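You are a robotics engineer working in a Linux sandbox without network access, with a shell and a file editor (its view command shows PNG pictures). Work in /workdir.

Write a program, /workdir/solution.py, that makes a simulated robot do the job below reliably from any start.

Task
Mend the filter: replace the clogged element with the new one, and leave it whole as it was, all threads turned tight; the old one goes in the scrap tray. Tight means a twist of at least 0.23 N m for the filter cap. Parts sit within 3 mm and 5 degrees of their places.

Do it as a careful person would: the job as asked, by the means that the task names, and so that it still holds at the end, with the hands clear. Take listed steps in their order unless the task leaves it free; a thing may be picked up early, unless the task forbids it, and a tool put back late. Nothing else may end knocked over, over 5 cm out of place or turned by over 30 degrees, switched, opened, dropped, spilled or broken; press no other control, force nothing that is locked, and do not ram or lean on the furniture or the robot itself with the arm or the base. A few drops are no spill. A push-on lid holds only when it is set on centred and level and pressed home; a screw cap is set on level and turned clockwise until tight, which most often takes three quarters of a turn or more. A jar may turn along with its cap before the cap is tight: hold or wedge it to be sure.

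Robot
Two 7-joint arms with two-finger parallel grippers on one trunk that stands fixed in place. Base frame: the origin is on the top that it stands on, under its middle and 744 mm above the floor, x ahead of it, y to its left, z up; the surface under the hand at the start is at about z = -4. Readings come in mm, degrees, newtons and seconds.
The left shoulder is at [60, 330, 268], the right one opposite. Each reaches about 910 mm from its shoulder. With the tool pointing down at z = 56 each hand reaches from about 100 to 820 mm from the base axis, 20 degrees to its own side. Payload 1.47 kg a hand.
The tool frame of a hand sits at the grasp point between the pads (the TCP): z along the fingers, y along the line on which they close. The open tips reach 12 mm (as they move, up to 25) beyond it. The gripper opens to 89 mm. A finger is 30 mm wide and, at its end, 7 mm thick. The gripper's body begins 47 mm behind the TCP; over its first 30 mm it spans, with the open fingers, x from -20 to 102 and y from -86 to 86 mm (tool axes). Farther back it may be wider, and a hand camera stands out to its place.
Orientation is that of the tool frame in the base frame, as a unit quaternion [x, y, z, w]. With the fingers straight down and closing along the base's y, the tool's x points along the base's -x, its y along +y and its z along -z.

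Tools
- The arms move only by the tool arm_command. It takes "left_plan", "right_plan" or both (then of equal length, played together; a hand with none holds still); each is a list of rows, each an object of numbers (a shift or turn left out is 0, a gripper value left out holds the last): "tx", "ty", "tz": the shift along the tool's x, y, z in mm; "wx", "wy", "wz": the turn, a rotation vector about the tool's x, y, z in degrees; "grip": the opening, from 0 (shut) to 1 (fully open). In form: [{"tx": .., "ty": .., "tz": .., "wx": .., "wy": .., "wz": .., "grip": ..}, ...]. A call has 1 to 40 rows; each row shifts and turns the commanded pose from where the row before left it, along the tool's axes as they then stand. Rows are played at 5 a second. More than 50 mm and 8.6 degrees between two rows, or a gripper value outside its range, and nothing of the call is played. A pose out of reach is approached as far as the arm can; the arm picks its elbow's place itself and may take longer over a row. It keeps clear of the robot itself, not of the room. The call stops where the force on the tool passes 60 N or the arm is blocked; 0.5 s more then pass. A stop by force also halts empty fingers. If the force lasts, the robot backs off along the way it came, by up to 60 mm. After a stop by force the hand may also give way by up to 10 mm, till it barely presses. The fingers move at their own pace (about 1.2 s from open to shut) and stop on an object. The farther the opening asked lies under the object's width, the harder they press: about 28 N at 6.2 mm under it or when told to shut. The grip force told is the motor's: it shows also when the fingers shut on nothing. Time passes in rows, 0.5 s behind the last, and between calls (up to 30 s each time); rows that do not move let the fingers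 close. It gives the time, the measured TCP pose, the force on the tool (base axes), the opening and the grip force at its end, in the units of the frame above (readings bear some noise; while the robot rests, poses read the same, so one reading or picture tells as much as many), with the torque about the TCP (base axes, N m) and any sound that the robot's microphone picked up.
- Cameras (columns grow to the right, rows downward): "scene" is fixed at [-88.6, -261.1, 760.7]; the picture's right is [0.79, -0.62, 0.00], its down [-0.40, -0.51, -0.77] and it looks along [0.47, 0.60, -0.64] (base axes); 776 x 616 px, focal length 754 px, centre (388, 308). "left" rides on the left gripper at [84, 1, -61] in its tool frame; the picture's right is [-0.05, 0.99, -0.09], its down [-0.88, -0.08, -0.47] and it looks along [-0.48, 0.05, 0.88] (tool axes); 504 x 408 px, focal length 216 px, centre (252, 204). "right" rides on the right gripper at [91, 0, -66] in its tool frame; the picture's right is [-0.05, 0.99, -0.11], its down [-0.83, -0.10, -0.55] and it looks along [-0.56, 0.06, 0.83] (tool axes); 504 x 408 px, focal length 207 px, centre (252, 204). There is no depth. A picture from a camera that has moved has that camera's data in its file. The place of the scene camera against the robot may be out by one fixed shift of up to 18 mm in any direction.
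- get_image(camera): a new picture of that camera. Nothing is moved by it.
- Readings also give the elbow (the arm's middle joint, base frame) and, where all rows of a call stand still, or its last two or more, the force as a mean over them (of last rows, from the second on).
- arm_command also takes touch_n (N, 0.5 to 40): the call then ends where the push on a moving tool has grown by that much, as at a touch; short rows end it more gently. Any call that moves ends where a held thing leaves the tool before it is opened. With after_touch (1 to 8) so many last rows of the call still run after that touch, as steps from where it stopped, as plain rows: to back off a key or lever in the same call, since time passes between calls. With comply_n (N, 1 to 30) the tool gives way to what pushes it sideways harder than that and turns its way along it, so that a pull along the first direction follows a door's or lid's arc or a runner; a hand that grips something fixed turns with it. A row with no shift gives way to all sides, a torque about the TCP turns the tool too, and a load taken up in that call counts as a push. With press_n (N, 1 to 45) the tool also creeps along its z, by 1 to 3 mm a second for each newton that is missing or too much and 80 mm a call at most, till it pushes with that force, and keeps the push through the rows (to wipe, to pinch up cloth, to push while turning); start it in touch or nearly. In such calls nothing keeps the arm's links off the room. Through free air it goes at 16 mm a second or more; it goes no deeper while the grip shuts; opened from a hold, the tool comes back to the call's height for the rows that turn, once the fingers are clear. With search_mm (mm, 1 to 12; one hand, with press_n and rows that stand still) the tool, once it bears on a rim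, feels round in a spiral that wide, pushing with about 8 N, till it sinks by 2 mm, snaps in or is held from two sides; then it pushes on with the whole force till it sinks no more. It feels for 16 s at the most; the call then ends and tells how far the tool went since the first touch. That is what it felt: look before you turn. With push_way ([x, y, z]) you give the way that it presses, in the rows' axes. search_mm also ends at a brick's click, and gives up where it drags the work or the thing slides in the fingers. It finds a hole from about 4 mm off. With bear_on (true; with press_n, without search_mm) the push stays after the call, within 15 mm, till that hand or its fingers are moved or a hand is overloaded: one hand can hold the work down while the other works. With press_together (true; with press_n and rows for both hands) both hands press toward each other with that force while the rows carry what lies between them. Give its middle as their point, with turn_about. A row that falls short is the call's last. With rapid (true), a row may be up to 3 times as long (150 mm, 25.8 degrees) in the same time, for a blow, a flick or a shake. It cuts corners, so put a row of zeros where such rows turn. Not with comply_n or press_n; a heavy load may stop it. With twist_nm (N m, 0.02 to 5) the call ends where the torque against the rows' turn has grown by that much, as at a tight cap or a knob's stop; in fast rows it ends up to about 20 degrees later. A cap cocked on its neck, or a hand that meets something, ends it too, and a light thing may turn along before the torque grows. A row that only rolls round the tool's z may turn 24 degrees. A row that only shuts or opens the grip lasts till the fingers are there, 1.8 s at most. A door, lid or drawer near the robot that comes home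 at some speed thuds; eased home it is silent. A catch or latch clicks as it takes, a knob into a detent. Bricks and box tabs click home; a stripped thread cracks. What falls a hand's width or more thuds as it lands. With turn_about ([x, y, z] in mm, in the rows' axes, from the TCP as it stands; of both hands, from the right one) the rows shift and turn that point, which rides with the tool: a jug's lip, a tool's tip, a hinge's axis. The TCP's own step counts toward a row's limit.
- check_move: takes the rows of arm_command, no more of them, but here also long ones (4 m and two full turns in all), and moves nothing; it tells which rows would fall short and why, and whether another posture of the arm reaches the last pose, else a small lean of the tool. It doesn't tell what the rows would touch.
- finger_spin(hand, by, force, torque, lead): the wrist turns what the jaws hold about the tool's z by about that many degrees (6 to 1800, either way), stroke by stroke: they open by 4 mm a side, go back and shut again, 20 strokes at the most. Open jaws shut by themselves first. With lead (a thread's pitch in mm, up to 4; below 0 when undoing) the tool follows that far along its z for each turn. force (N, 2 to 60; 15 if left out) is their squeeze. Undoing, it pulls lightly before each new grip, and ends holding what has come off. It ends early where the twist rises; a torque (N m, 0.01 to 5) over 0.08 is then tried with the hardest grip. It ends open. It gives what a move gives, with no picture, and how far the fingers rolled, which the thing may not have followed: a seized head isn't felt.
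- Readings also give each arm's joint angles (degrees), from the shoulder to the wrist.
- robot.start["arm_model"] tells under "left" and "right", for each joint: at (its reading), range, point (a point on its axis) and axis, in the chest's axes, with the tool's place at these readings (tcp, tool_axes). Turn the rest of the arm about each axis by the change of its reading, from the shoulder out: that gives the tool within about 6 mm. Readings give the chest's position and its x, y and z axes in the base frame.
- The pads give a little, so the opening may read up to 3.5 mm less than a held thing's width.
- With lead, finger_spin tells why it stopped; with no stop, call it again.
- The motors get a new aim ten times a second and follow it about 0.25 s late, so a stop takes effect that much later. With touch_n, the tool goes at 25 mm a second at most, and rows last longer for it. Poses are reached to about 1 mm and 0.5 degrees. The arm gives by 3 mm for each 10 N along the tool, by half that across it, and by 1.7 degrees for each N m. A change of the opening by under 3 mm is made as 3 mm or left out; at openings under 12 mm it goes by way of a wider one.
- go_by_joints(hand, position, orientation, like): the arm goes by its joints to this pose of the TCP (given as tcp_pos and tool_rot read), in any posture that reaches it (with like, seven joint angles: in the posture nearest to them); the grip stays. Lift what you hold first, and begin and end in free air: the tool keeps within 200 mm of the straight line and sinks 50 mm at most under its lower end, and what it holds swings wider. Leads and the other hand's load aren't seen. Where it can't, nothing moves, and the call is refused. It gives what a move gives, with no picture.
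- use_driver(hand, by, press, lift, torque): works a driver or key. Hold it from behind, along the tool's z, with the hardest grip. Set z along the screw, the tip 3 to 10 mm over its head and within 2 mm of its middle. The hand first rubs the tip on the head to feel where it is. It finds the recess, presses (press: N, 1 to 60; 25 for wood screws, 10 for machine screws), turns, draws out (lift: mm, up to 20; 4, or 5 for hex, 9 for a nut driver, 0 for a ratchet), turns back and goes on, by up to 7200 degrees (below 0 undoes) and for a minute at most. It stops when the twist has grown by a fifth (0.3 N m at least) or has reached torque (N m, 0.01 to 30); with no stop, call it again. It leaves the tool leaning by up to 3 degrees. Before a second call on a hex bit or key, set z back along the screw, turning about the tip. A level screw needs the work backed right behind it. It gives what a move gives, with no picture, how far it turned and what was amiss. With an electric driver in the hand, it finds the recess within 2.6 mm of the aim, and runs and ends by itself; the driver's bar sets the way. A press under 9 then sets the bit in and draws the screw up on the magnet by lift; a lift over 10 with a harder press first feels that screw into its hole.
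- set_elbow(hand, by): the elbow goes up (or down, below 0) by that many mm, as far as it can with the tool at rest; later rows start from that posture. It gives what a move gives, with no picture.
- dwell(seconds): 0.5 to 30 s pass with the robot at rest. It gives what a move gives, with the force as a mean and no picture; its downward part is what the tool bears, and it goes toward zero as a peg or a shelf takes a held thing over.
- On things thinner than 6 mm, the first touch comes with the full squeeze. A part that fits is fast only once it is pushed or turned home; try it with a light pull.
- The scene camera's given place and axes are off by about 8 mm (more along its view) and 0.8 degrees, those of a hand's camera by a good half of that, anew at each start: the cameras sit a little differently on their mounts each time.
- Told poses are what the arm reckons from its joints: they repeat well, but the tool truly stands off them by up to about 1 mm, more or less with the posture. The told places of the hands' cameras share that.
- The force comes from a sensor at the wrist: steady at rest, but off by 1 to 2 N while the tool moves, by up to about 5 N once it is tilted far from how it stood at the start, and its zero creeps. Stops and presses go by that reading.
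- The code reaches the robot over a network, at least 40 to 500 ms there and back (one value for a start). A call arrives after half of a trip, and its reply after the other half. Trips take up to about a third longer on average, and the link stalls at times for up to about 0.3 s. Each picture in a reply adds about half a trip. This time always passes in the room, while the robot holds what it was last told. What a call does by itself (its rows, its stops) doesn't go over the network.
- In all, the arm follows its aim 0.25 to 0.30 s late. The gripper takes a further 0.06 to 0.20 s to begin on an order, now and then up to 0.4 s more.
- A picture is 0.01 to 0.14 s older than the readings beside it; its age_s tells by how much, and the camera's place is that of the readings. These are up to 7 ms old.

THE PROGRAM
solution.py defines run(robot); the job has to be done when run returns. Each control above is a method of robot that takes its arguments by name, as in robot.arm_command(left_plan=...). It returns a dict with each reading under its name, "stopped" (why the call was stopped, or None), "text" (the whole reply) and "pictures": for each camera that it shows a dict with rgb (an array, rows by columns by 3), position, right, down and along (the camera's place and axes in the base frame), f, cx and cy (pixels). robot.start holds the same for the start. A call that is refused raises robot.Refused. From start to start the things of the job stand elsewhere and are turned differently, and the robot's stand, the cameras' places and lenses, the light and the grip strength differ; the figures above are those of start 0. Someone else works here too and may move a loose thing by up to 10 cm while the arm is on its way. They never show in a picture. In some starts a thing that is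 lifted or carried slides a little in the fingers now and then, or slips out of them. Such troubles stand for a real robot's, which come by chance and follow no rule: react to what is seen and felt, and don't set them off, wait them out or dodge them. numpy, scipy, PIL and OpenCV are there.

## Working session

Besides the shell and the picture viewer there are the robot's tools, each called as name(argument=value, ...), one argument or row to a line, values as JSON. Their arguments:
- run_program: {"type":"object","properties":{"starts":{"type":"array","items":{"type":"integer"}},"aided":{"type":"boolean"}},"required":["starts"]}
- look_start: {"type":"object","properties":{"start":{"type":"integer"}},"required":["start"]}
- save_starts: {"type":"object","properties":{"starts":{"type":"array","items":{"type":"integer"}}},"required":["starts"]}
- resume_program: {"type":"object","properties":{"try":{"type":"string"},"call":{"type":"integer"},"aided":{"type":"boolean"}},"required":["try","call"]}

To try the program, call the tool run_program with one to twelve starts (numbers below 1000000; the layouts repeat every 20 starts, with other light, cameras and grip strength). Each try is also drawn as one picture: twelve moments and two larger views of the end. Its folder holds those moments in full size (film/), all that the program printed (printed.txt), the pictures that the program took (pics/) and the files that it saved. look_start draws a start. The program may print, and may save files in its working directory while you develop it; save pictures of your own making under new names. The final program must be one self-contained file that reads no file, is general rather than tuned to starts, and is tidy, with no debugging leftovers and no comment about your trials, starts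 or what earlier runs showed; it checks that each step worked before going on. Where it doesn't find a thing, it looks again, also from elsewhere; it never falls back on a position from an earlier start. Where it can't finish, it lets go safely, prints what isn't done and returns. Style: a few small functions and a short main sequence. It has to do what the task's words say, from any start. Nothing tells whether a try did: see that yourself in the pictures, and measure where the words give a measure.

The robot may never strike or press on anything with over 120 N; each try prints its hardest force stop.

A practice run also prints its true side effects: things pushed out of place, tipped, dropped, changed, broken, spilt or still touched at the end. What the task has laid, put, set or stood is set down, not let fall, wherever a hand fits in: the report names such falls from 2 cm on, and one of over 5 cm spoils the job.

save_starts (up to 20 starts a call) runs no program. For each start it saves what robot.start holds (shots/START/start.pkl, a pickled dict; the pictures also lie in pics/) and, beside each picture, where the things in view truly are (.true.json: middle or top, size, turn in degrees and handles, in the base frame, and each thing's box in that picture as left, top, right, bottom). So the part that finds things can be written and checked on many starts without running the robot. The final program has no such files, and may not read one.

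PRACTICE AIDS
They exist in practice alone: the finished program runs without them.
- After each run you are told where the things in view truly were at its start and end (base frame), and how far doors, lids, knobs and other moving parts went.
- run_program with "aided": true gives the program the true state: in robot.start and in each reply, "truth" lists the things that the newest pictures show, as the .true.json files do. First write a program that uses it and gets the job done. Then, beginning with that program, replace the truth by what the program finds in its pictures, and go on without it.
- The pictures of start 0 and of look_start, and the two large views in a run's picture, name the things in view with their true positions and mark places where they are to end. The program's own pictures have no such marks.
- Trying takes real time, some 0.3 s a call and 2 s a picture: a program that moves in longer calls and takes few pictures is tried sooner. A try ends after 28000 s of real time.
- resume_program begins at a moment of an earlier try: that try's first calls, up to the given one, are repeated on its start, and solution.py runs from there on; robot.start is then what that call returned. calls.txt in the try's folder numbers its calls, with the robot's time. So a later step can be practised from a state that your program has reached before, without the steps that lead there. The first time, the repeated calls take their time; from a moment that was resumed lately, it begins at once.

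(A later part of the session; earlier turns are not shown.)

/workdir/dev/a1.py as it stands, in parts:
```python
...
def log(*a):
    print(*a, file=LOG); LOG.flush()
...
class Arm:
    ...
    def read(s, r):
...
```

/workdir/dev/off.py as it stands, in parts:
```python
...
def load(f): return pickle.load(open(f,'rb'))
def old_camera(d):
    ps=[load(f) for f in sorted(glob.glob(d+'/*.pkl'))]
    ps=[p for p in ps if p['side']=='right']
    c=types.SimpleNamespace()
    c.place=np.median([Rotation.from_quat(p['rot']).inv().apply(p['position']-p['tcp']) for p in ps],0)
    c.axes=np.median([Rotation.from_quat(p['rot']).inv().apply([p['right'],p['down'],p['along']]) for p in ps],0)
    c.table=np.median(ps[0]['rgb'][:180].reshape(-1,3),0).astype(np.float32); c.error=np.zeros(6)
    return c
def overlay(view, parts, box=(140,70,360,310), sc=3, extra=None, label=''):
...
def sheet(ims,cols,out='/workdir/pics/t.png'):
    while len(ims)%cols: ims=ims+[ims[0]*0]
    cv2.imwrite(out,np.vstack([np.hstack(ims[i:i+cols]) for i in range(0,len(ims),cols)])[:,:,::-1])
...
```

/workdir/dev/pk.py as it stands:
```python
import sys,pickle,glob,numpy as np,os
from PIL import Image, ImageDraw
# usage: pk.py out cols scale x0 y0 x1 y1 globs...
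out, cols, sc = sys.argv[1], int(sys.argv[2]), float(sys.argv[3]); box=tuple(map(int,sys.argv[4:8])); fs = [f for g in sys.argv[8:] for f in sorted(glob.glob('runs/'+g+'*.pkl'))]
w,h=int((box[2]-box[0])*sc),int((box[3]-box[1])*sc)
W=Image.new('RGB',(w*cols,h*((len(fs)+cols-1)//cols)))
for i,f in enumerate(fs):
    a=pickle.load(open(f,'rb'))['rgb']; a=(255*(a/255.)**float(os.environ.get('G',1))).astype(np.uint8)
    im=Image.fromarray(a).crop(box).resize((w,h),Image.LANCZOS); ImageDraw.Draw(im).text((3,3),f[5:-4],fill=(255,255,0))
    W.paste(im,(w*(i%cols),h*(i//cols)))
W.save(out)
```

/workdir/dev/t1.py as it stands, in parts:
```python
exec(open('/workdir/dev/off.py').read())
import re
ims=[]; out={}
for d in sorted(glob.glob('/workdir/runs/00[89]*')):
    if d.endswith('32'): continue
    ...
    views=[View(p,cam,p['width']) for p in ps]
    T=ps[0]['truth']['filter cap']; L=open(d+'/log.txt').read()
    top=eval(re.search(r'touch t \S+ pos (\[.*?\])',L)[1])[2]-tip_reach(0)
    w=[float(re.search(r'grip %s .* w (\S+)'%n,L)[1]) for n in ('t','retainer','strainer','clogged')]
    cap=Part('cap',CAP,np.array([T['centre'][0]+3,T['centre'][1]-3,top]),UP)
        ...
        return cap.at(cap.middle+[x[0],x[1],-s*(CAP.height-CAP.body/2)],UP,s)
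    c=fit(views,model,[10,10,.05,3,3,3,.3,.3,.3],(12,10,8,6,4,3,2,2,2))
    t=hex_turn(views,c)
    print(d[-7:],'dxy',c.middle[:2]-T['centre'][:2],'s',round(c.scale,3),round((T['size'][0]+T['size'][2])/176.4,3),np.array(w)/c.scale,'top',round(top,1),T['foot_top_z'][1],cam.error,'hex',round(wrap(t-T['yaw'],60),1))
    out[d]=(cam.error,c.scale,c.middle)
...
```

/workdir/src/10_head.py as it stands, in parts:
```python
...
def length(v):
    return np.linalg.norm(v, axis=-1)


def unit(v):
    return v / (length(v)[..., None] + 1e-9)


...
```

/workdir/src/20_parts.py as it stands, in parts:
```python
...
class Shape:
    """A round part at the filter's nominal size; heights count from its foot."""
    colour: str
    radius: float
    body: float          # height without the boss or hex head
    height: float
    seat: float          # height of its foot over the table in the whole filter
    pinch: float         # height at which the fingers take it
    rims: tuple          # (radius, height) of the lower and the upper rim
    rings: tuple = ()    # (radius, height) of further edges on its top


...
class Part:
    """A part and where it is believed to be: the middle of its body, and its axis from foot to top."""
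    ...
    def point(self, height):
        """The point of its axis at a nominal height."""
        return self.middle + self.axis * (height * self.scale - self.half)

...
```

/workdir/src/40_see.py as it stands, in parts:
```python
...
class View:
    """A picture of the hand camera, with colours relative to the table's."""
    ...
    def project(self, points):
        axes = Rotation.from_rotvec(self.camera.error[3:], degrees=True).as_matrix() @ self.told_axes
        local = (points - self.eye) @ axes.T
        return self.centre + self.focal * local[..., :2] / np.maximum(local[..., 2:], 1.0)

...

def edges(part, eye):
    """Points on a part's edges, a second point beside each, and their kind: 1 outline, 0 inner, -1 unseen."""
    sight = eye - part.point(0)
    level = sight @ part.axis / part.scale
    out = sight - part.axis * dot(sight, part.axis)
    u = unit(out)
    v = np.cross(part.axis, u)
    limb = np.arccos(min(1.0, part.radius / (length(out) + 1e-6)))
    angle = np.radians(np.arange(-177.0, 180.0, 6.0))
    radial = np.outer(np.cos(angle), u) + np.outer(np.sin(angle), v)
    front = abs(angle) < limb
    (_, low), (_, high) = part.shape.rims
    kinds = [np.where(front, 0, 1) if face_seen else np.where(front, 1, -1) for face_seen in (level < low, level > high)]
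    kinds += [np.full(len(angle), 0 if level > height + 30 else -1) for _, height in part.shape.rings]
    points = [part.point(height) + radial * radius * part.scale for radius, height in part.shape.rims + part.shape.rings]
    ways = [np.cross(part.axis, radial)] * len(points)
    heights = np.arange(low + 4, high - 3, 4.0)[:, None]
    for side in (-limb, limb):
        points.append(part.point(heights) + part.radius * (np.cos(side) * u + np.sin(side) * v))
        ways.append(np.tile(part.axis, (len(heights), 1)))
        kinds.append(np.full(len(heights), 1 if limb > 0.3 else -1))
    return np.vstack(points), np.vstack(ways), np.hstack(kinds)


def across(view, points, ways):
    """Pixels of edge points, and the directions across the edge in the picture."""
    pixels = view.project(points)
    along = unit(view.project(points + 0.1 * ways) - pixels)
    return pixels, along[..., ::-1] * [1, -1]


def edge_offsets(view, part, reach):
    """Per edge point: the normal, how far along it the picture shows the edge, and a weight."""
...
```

View /workdir/pics/t.png

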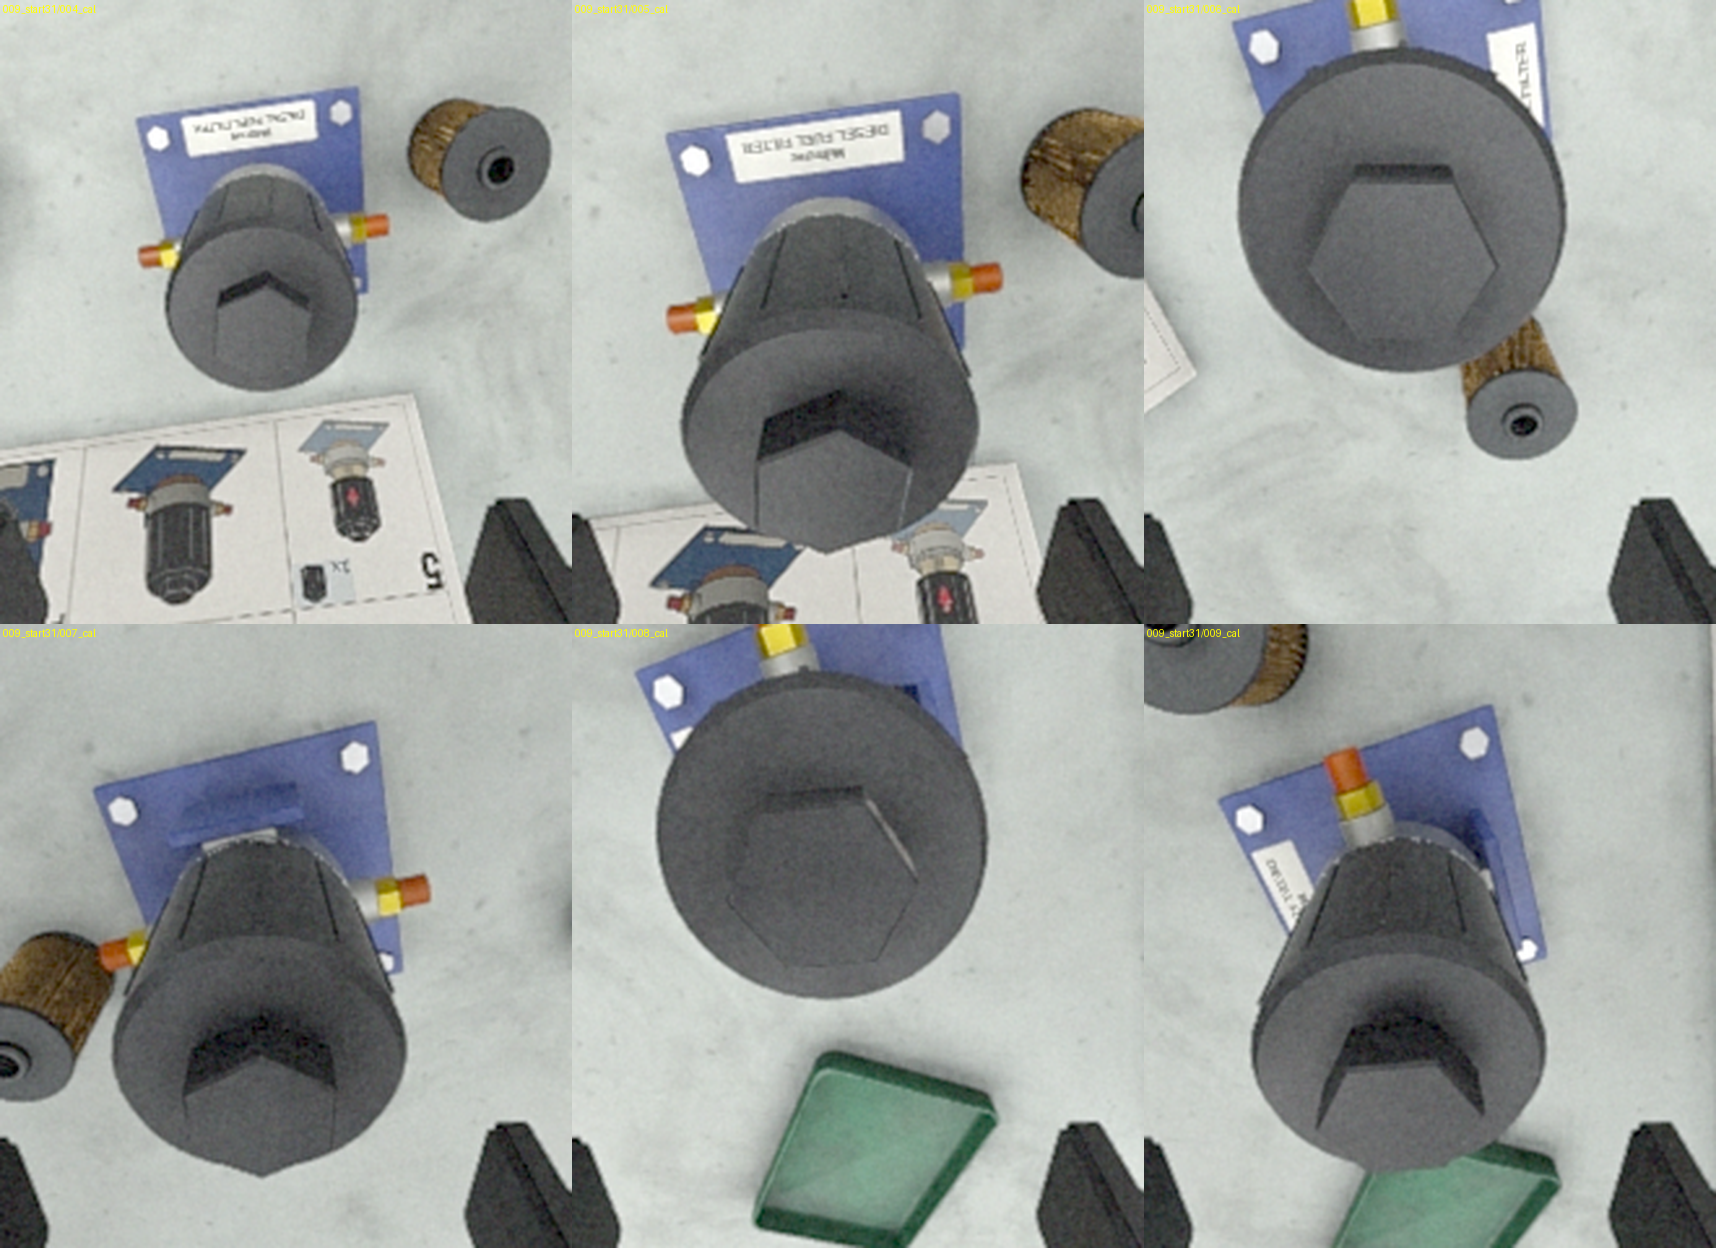

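```bash
cd /workdir && G=0.6 python dev/pk.py pics/t.png 4 1.7 120 60 380 360 '009_start31/01[1-9]*' '009_start31/02[0-2]*' && python - <<'E'
import pickle
p=pickle.load(open('/workdir/runs/009_start31/021_before_strainer.pkl','rb'))
for k,v in p['truth'].items(): print(k,v)
print({k:v for k,v in p.items() if k not in('rgb','truth')})
E
```

```text
new element {'name': 'new element', 'centre': [418.0, -11.0, 33.0], 'size': [54.0, 54.0, 77.0], 'yaw': 7.0, 'tilt': 0, 'foot_top_z': [-5.0, 72.0]}
filter cap {'name': 'filter cap', 'centre': [580.0, -119.0, 44.0], 'size': [78.0, 78.0, 98.0], 'yaw': 12.0, 'tilt': 0, 'foot_top_z': [-5.0, 93.0]}
diesel scrap {'name': 'diesel scrap', 'top': [798.0, -21.0, -1.0], 'size': [167.0, 124.0], 'yaw': -35.0}
leaflet {'name': 'leaflet', 'centre': [631.0, 284.0, 129.0], 'size': [424.0, 194.0, 268.0], 'yaw': 5.0, 'tilt': 0, 'foot_top_z': [-5.0, 263.0]}
scrap tray {'name': 'scrap tray', 'centre': [798.0, -21.0, 7.0], 'size': [173.0, 130.0, 24.0], 'yaw': -35.0, 'tilt': 0, 'foot_top_z': [-5.0, 19.0]}
strainer {'name': 'strainer', 'centre': [535.0, 25.0, 117.0], 'size': [48.0, 48.0, 17.0], 'yaw': 4.0, 'tilt': 0, 'foot_top_z': [108.0, 125.0]}
clogged element {'name': 'clogged element', 'centre': [535.0, 25.0, 75.0], 'size': [54.0, 54.0, 77.0], 'yaw': 4.0, 'tilt': 0, 'foot_top_z': [37.0, 113.0]}
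retainer {'name': 'retainer', 'centre': [361.0, 121.0, 2.0], 'size': [36.0, 36.0, 13.0], 'yaw': 23.0, 'tilt': 0, 'foot_top_z': [-5.0, 8.0]}
{'position': array([571.7, -56.6, 249.2]), 'right': array([-0.8912, -0.4517,  0.0429]), 'down': array([-0.3736,  0.7842,  0.4953]), 'along': array([-0.2573,  0.4254, -0.8676]), 'f': 189.7, 'cx': 252.0, 'cy': 204.0, 'age_s': 0.017, 'tcp': array([535.9,  25.6, 188.3]), 'rot': array([ 0.85224122, -0.52314807,  0.        ,  0.00100028]), 'width': 88.5, 'side': 'right'}
```

View /workdir/pics/t.png

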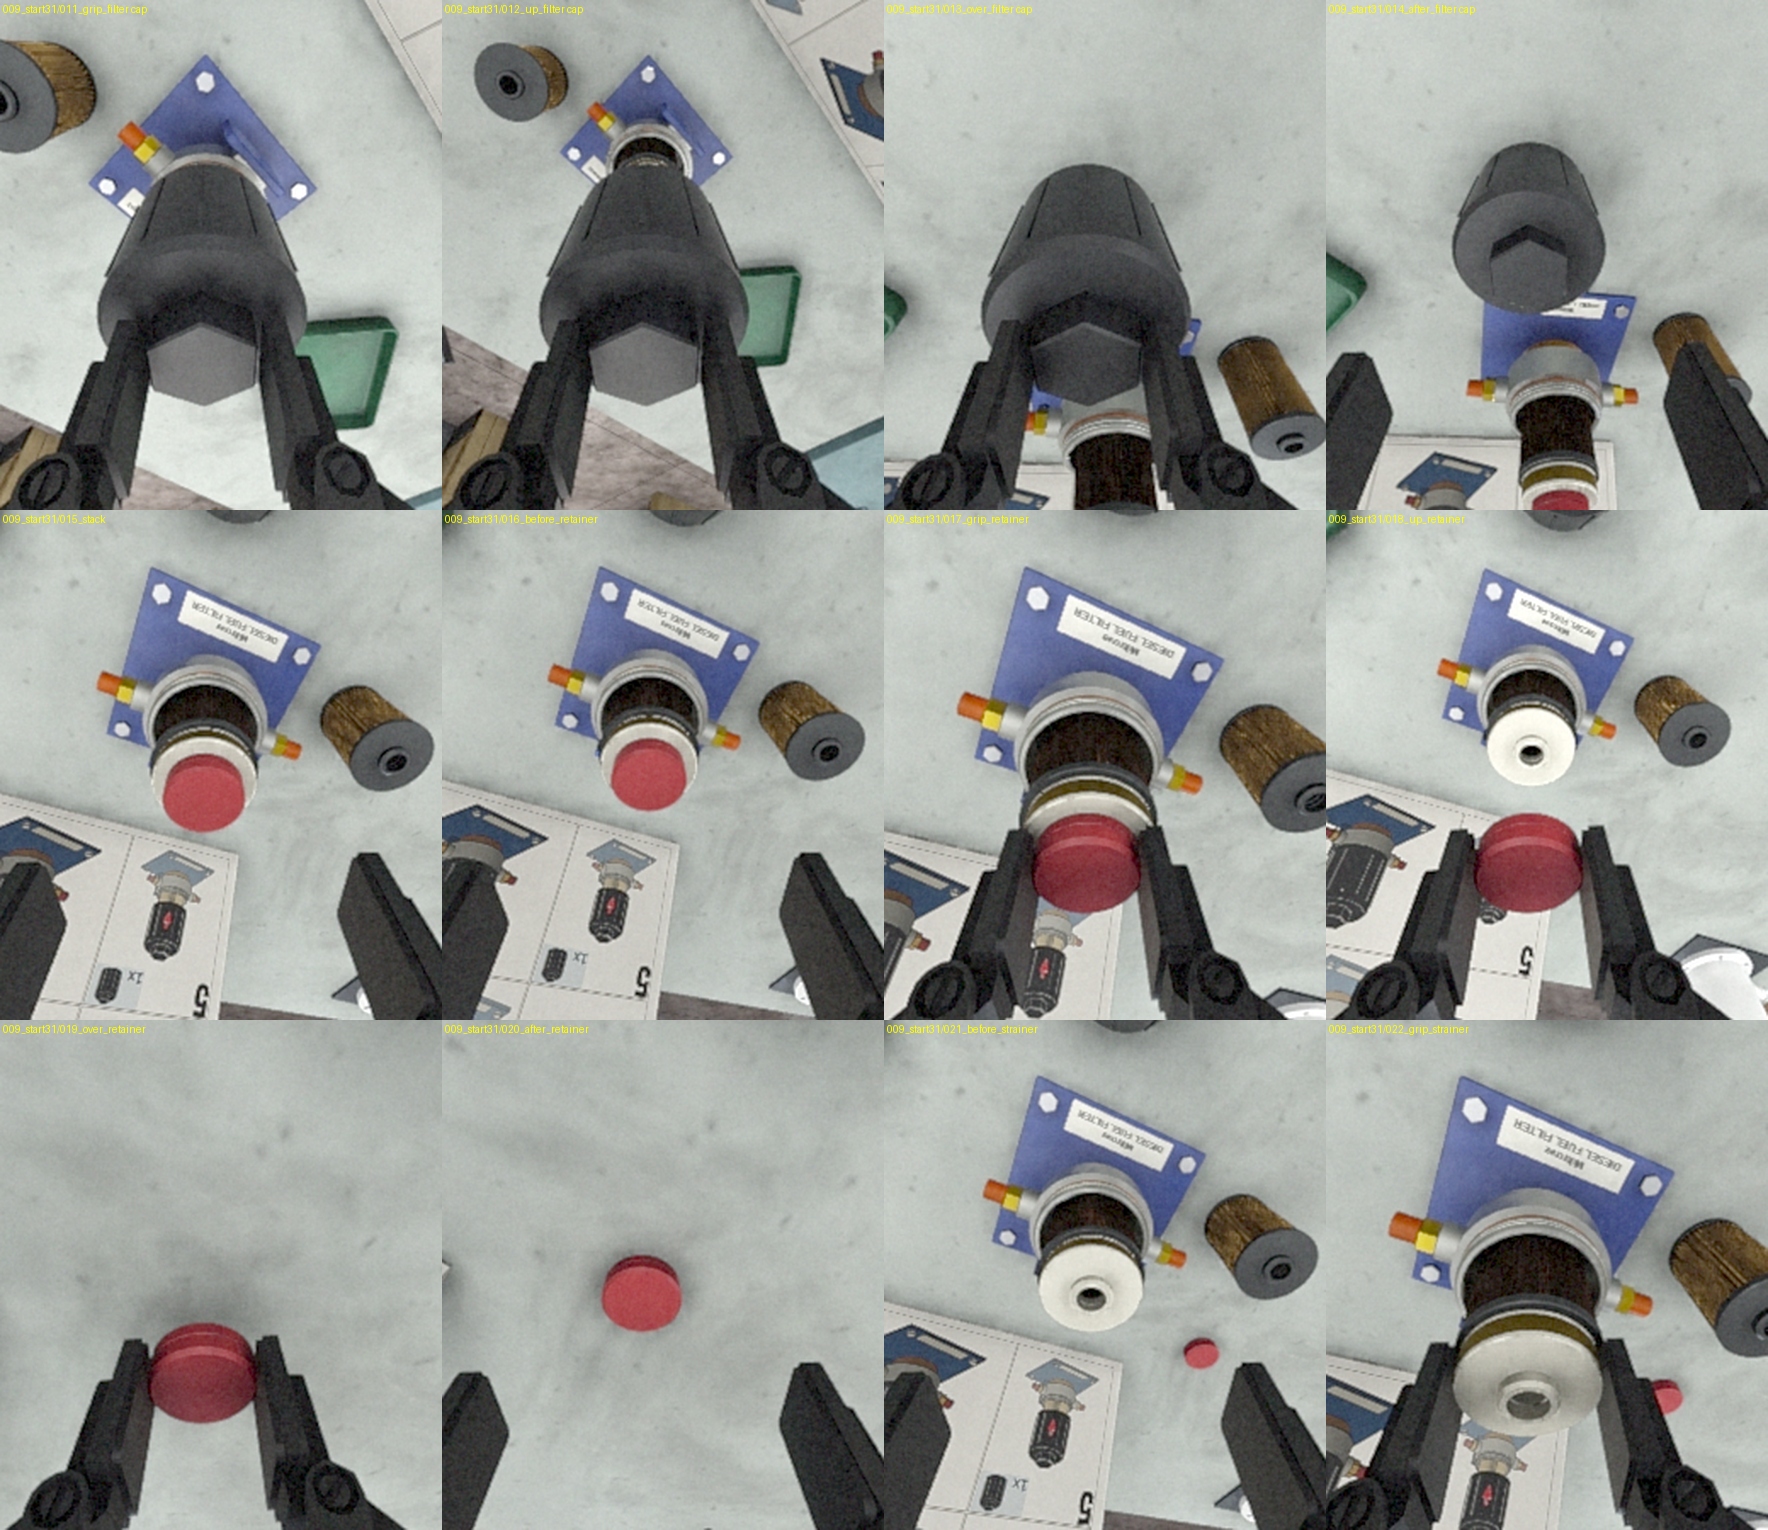

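```bash
cd /workdir && cat > dev/t2.py <<'E'
exec(open('/workdir/dev/off.py').read())
import re, dataclasses
def bfit(model, spread, reaches):
    spread=np.array(spread,float); x=np.zeros(len(spread))
    def pixels(x): return np.vstack([v.project(edges(p,v.eye)[0]) for v,p in model(x*spread)])
    for reach in reaches:
        moved=[pixels(x+s) for s in 1e-3*np.eye(len(x))]; now=pixels(x)
        found=[edge_offsets(v,p,reach) for v,p in model(x*spread)]
        normals,offsets,weights=(np.concatenate(c) for c in zip(*found))
        J=np.hstack([dot(o-now,normals) for o in moved])/1e-3; step=np.zeros(len(x))
        for _ in range(5):
            w=weights/(1+((offsets-J@step)/(.25*reach))**2)
            step=np.linalg.solve(J.T*w@J+np.eye(len(x)),J.T@(w*offsets)-x)
        x+=step
    return x*spread, np.sqrt((w*offsets**2).sum()/w.sum())
SH={'retainer':RETAINER,'strainer':STRAINER,'clogged element':ELEMENT,'new element':ELEMENT,'filter cap':CAP}
def tpart(T,name,s,sh=None):
    o=T[name]; sh=sh or SH[name]; z=(o['centre'][2]+sum(o['foot_top_z']))/3
    return Part(name,sh,np.array([*o['centre'][:2],z-s*(sh.height-sh.body)/2]),UP,s)
def scale_of(d):
    L=open(d+'/log.txt').read()
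    w=[float(re.search(r'grip %s .* w (\S+)'%n,L)[1]) for n in ('retainer','strainer','clogged')]
    return (sum(w)+.9)/138
if __name__=='__main__':
  out={}; ims=[]
  for d in sorted(glob.glob('/workdir/runs/00[89]*')):
    if d.endswith('32'): continue
    cam=old_camera(d); s=scale_of(d); pairs=[]
    for f in sorted(glob.glob(d+'/*.pkl')):
        m=re.search(r'\d+_(before|grip|up|over|after)_(.*)\.pkl',f); p=load(f)
        if p['side']!='right': continue
        v=View(p,cam,p['width']); v.f0=v.focal
        if m and m[2]!='filter cap' and p['truth'][m[2]]['tilt']==0: pairs.append((v,tpart(p['truth'],m[2],s)))
        elif 'cal' in f and 'new element' in p['truth']: pairs.append((v,tpart(p['truth'],'new element',s)))
    for fs in (1e-6,.02):
        def model(x):
            cam.error=x[:6]
            for v,p in pairs: v.focal=v.f0*(1+x[7])
            return [(v,p.at(p.middle,UP,s+x[6])) for v,p in pairs]
        x,r=bfit(model,[5,5,5,.5,.5,.5,.02,fs],(12,10,8,6,4,3,2,2))
        print(d[-7:],round(s,3),x[:6],x[6:]*100,round(r,2))
        if fs<1e-3: out[d]=x[:6].copy()
    if d[-2:] in('31',):
        ims+=[overlay(v,[p],(170,110,330,320),2.3) for v,p in model(x)[6:21]]
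  sheet(ims,5); pickle.dump(out,open('/workdir/dev/cal2.pkl','wb'))
E
time python dev/t2.py
```

```text
start21 0.981 [ 0.14  4.12  6.24 -0.04  0.25  0.12] [-1.8 -0. ] 0.48
start21 0.981 [-0.48  4.08  6.86 -0.1   0.24  0.11] [-2.03 -0.45] 0.48
start23 1.055 [-4.35  3.61  3.23 -0.21  0.05  0.33] [ 0.26 -0.  ] 0.51
start23 1.055 [-5.28  3.66  4.22 -0.29  0.05  0.32] [ 0.15 -0.71] 0.51
start24 0.919 [-2.33 -5.04 -6.38 -0.13  0.01 -0.24] [-0.73  0.  ] 0.45
start24 0.919 [-2.18 -5.07 -6.56 -0.12  0.01 -0.23] [-0.7   0.12] 0.45
start26 1.017 [-3.36  2.4  -3.61 -0.05 -0.29  0.82] [-2.05  0.  ] 0.47
start26 1.017 [-3.1   2.4  -3.94 -0.04 -0.28  0.82] [-1.99  0.24] 0.47
start31 0.996 [-2.74 -1.4   6.09  0.5   0.06  0.09] [-1.3 -0. ] 0.48
start31 0.996 [-2.78 -1.37  6.23  0.52  0.07  0.1 ] [-1.3  -0.13] 0.47
start33 1.012 [ 2.08 -0.94  2.5  -0.14  0.03  0.45] [-0.97 -0.  ] 0.56
start33 1.012 [ 1.97 -0.89  2.63 -0.14  0.04  0.45] [-0.99 -0.09] 0.56
start35 0.923 [ 5.42  1.24 -2.08  0.34  0.29 -0.3 ] [-0.77 -0.  ] 0.48
start35 0.923 [ 5.18  1.24 -1.81  0.34  0.29 -0.3 ] [-0.84 -0.15] 0.47
real	0m10.201s
user	0m9.309s
sys	0m0.524s
```

View /workdir/pics/t.png

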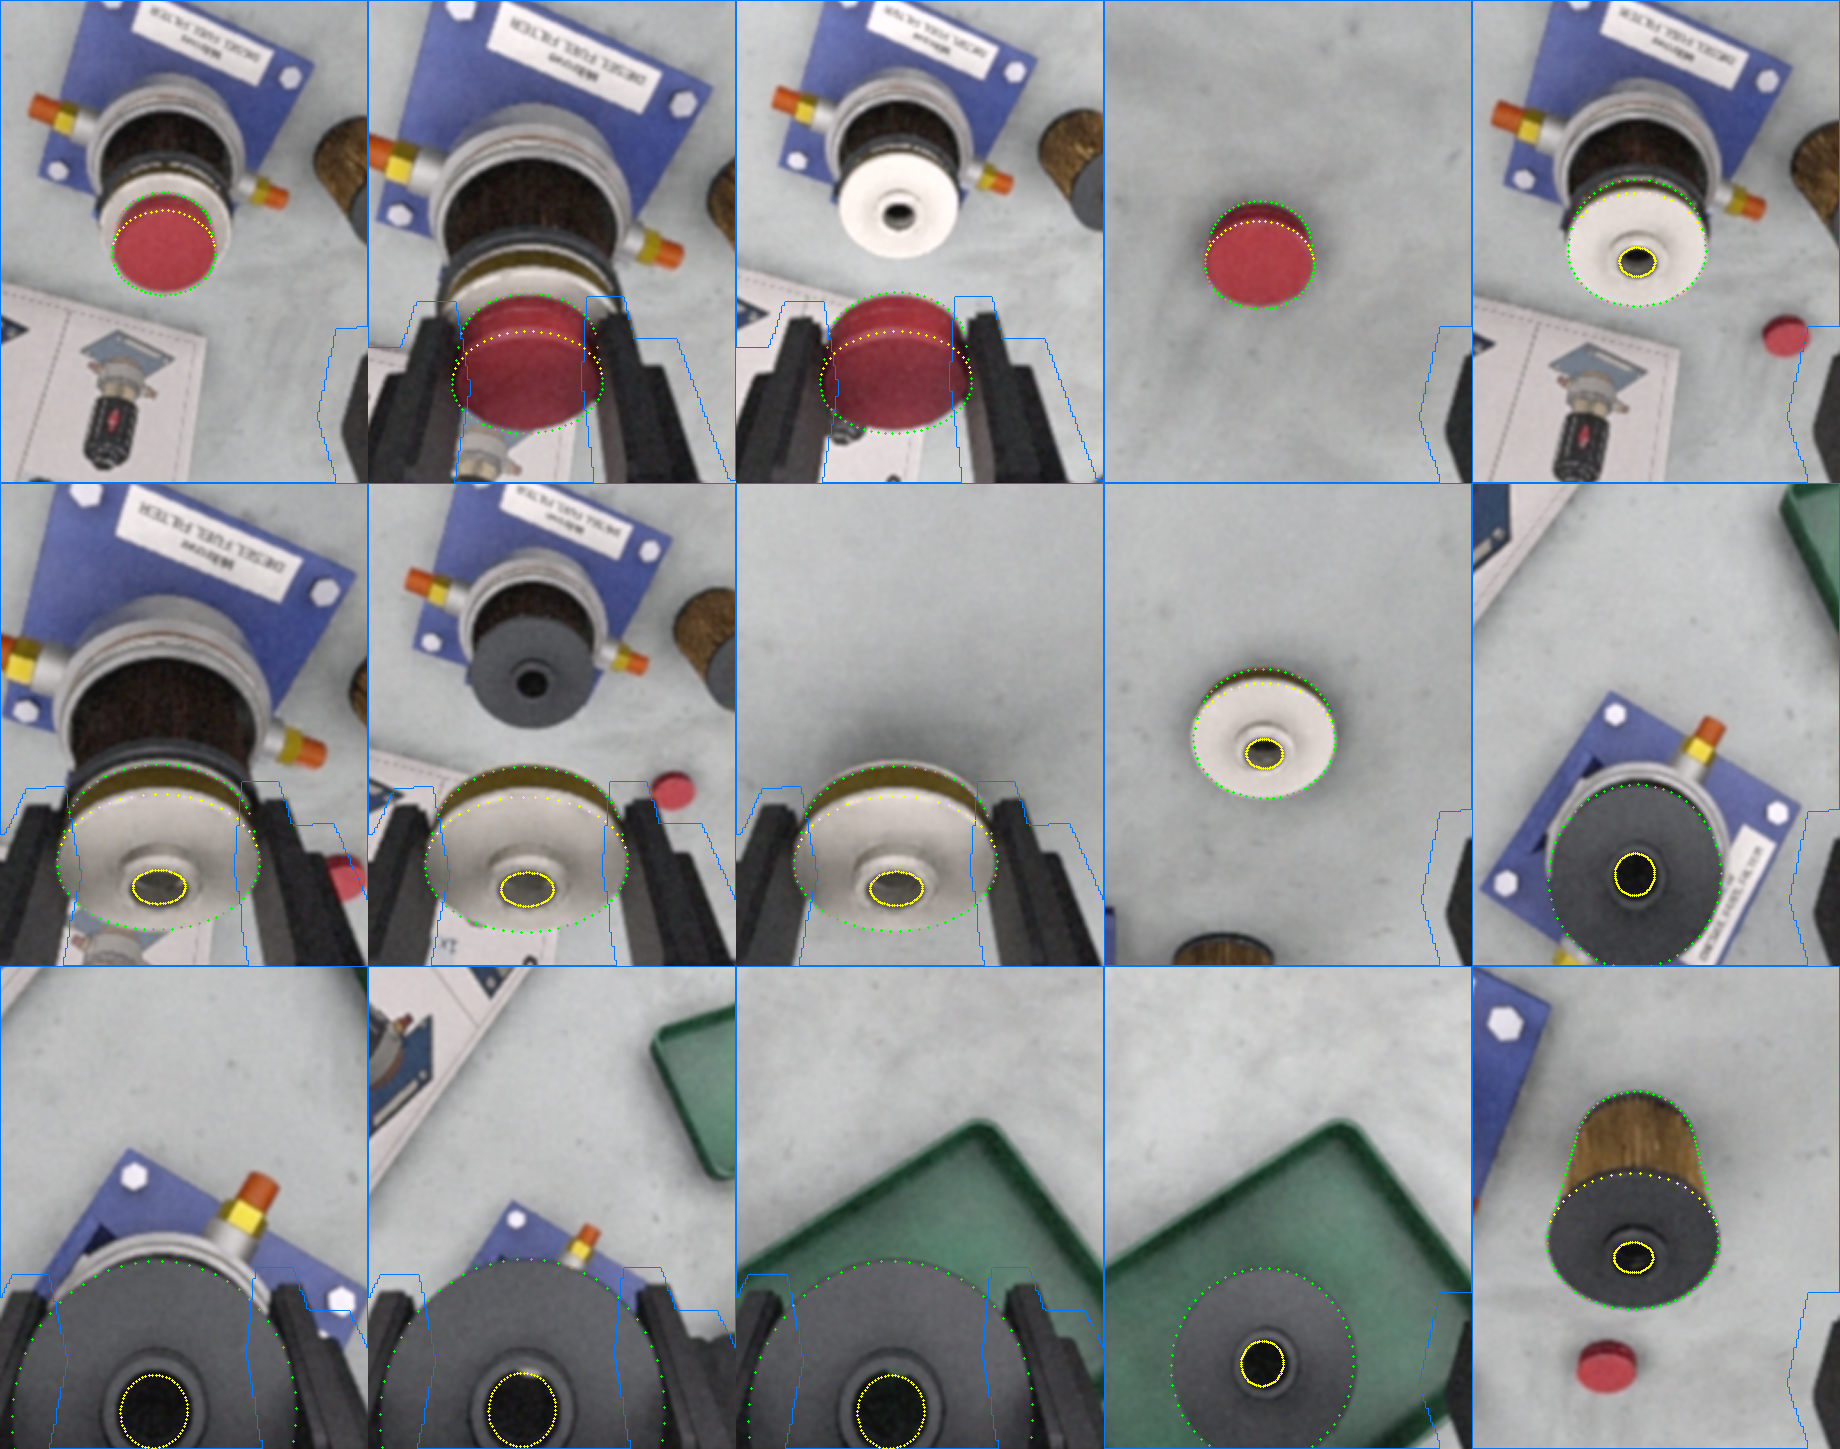

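```bash
cd /workdir && python - <<'E'
import re
s=open('src/40_see.py').read()
a=s.index('def edges(part, eye):'); b=s.index('def across(')
s=s[:a]+'''def edges(part, eye):
    """Points on a part's edges, the edge's direction there, and its kind: 1 outline, 0 inner, -1 unseen."""
    sight = (eye - part.point(0)) / part.scale
    level = sight @ part.axis
    out = sight - level * part.axis
    u = unit(out)
    v = np.cross(part.axis, u)
    angle = np.radians(np.arange(-177.0, 180.0, 6.0))
    radial = np.outer(np.cos(angle), u) + np.outer(np.sin(angle), v)
    rims, rings = part.shape.rims, part.shape.rings
    profile = ((0, rims[0][1]), *rims, (0, rims[-1][1]))
    facing = [(h1 - h0) * (radial @ out - r0) > (r1 - r0) * (level - h0) for (r0, h0), (r1, h1) in zip(profile, profile[1:])]
    kinds = [np.where(below != above, 1, -1) for below, above in zip(facing, facing[1:])]
    kinds += [np.where(facing[1] if height < rims[-1][1] else facing[-1], 0, -1) for _, height in rings]
    points = [part.point(height) + radial * radius * part.scale for radius, height in rims + rings]
    ways = [np.cross(part.axis, radial)] * len(points)
    heights = np.arange(6.0, part.shape.body - 12, 4.0)[:, None]
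    limb = np.arccos(min(1.0, part.shape.flank / (length(out) + 1e-6)))
    for side in (-limb, limb):
        points.append(part.point(heights) + part.shape.flank * part.scale * (np.cos(side) * u + np.sin(side) * v))
        ways.append(np.tile(part.axis, (len(heights), 1)))
        kinds.append(np.full(len(heights), 1 if limb > 0.3 else -1))
    return np.vstack(points), np.vstack(ways), np.hstack(kinds)


'''+s[b:]
open('src/40_see.py','w').write(s)
s=open('src/20_parts.py').read()
a=s.index('    rims: tuple'); b=s.index('HEX =')
s=s[:a]+'''    flank: float
    rims: tuple          # (radius, height) of the corners of its profile
    rings: tuple = ()    # (radius, height) of further edges on its side or top


CAP = Shape("dark", 39.0, 86.0, 98.4, 62.0, 93.0, 38.7, ((38.0, 0.0), (38.0, 80.0), (35.0, 86.0)))
ELEMENT = Shape("dark", 27.0, 72.0, 76.8, 41.7, 55.0, 26.5, ((27.0, 0.0), (27.0, 72.0)), ((6.0, 76.8),))
STRAINER = Shape("cream", 24.0, 12.0, 16.8, 113.7, 6.0, 24.0, ((24.0, 10.0), (24.0, 12.0)), ((23.5, 2.0), (6.0, 16.8),))
RETAINER = Shape("red", 18.0, 13.0, 13.0, 125.7, 6.5, 18.0, ((18.0, 0.0), (18.0, 13.0)))
'''+s[b:]
open('src/20_parts.py','w').write(s)
E
cat > dev/t3.py <<'E'
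__name__='x'
exec(open('/workdir/dev/t2.py').read())
cal=pickle.load(open('/workdir/dev/cal2.pkl','rb'))
R={}
for d in cal:
    cam=old_camera(d); cam.error=cal[d]; s=scale_of(d); pairs=[]
    for f in sorted(glob.glob(d+'/*.pkl')):
        m=re.search(r'\d+_(before|grip|up|over|after)_(.*)\.pkl',f); p=load(f)
        if p['side']!='right': continue
        v=View(p,cam,p['width'])
        if m and p['truth'][m[2]]['tilt']==0: pairs.append((v,tpart(p['truth'],m[2],s)))
        elif 'cal' in f:
            pairs.append((v,tpart(p['truth'],'filter cap',s)))
            if 'new element' in p['truth']: pairs.append((v,tpart(p['truth'],'new element',s)))
    R[d]=(cam,pairs)
for it in range(2):
  for names in (['filter cap'],['clogged element','new element'],['strainer'],['retainer']):
    pairs=[(v,p) for c,ps in R.values() for v,p in ps if p.name in names]
    sh=pairs[0][1].shape; v0=np.r_[sh.flank,np.ravel(sh.rims+sh.rings)]; n=len(sh.rims)
    def model(x):
        y=v0+x; q=tuple(map(tuple,y[1:].reshape(-1,2))); s2=dataclasses.replace(sh,flank=y[0],rims=q[:n],rings=q[n:])
        for v,p in pairs: p.shape=s2
        return pairs
    x,r=bfit(model,[1.]*len(v0),(6,4,3,2,2) if it==0 else (3,2,2)); model(x); print(names,v0+x,round(r,2))
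  for d,(cam,pairs) in R.items():
    e0=cam.error.copy(); s=pairs[0][1].scale
    def model(x):
        cam.error=e0+x[:6]
        for v,p in pairs: p.scale=s+x[6]
        return pairs
    x,r=bfit(model,[5,5,5,.5,.5,.5,.02],(3,2,2)); model(x); print(d[-7:],cam.error,round(scale_of(d),3),round(s+x[6],3),round(r,2))
pickle.dump({d:(c.error,ps[0][1].scale) for d,(c,ps) in R.items()},open('/workdir/dev/cal3.pkl','wb'))
E
time python dev/t3.py
```

```text
['filter cap'] [40.08 38.84 -0.29 38.95 78.48 32.99 85.78] 0.52
['clogged element', 'new element'] [26.2  26.8   0.22 26.82 71.37  6.69 76.92] 0.42
['strainer'] [24.   24.11 10.41 24.04 11.66 23.26  1.35  6.59 17.17] 0.43
['retainer'] [18.   17.83  0.4  17.77 11.75] 0.43
start21 [-0.07  4.08  6.36 -0.05  0.24  0.11] 0.981 0.972 0.39
start23 [-5.27  3.27  4.01 -0.33 -0.03  0.34] 1.055 1.063 0.41
start24 [-1.93 -4.68 -6.46 -0.07  0.11 -0.16] 0.919 0.921 0.38
start26 [-3.65  2.35 -3.62 -0.11 -0.31  0.81] 1.017 1.009 0.42
start31 [-2.68 -1.42  6.24  0.52  0.04  0.09] 0.996 0.993 0.36
start33 [ 1.72 -1.03  2.88 -0.16  0.01  0.5 ] 1.012 1.012 0.5
start35 [ 5.14  1.03 -1.96  0.31  0.29 -0.25] 0.923 0.928 0.44
['filter cap'] [40.08 38.8  -0.31 38.98 78.32 32.21 86.21] 0.44
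['clogged element', 'new element'] [26.16 26.79  0.07 26.83 71.42  6.7  77.03] 0.39
['strainer'] [24.   24.03 10.24 23.93 11.81 23.48  1.56  6.62 17.17] 0.41
['retainer'] [18.   17.85  0.41 17.64 11.86] 0.39
start21 [-0.01  4.09  6.31 -0.05  0.25  0.1 ] 0.981 0.972 0.39
start23 [-5.17  3.3   3.93 -0.32 -0.02  0.34] 1.055 1.065 0.4
start24 [-1.86 -4.68 -6.47 -0.06  0.11 -0.16] 0.919 0.921 0.38
start26 [-3.6   2.36 -3.65 -0.1  -0.31  0.8 ] 1.017 1.009 0.42
start31 [-2.58 -1.43  6.21  0.54  0.03  0.09] 0.996 0.994 0.36
start33 [ 1.8  -1.03  2.89 -0.14  0.01  0.51] 1.012 1.012 0.5
start35 [ 5.15  1.03 -1.95  0.31  0.29 -0.24] 0.923 0.928 0.45
real	0m12.223s
user	0m10.443s
sys	0m1.828s
```

```bash
cd /workdir && python - <<'E'
s=open('src/20_parts.py').read()
a=s.index('    flank: float'); b=s.index('HEX =')
s=s[:a]+'''    rims: tuple          # (radius, height) of the corners of its profile
    rings: tuple = ()    # (radius, height) of further edges on its side or top


CAP = Shape("dark", 40.0, 86.3, 98.4, 62.0, 93.0, ((38.8, -0.3), (39.0, 78.3), (32.0, 86.3)))
ELEMENT = Shape("dark", 26.5, 72.0, 76.8, 41.7, 55.0, ((26.8, 0.0), (26.8, 71.4)), ((6.7, 77.0),))
STRAINER = Shape("cream", 24.0, 12.0, 16.8, 113.7, 6.0, ((24.0, 10.2), (24.0, 11.8)), ((23.5, 1.6), (6.6, 17.0)))
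RETAINER = Shape("red", 18.0, 13.0, 13.0, 125.7, 6.5, ((17.8, 0.4), (17.7, 11.9)))
'''+s[b:]
open('src/20_parts.py','w').write(s)
s=open('src/40_see.py').read()
s=s.replace('part.shape.flank * part.scale','part.radius').replace('part.shape.flank','part.shape.radius')
open('src/40_see.py','w').write(s)
s=open('dev/t1.py').read()
s=s.replace("ims=[]; out={}","ims=[]; out={}; ref=pickle.load(open('/workdir/dev/cal3.pkl','rb'))")
s=s.replace("round((T['size'][0]+T['size'][2])/176.4,3)","round(ref[d][1],3)").replace("T['foot_top_z'][1],cam.error,","T['foot_top_z'][1],cam.error-ref[d][0],").replace('3,3,3,.3,.3,.3','4,4,4,.3,.3,.3')
open('dev/t1.py','w').write(s)
E
time python dev/t1.py
```

```text
start21 dxy [ 0.17 -0.38] s 0.97 0.972 [40.62 36.19 48.25 54.23] top 156.5 157.0 [ 0.09 -0.91 -0.03  0.14 -0.38  0.25] hex 3.5
start23 dxy [-0.08  0.14] s 1.063 1.065 [39.87 35.73 47.02 53.32] top 165.8 166.0 [-0.43 -0.37 -0.29 -0.1  -0.14 -0.05] hex 12.7
start24 dxy [-0.23 -0.54] s 0.923 0.921 [39.88 35.87 47.25 53.32] top 142.0 142.0 [ 0.38  0.32 -0.56  0.09  0.04 -0.17] hex 0.7
start26 dxy [1.19 0.78] s 1.025 1.009 [39.88 35.5  46.71 53.83] top 162.6 162.0 [ 1.84  0.5  -2.48  0.12  0.3  -0.56] hex -0.6
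start31 dxy [ 0.01 -0.58] s 0.994 0.994 [39.83 35.91 47.38 54.02] top 155.8 156.0 [-0.09 -0.51 -0.54 -0.12 -0.15  0.2 ] hex -0.2
start33 dxy [-0.63 -0.2 ] s 0.997 1.012 [40.53 36.12 48.16 54.98] top 162.1 163.0 [-1.6  -0.57  1.43 -0.22 -0.21  0.09] hex 0.8
start35 dxy [0.34 0.34] s 0.927 0.928 [40.01 36.34 46.91 53.16] top 144.6 144.0 [-0.09 -0.82 -0.69 -0.02 -0.28  0.15] hex 0.1
real	0m1.962s
user	0m1.992s
sys	0m0.127s
```

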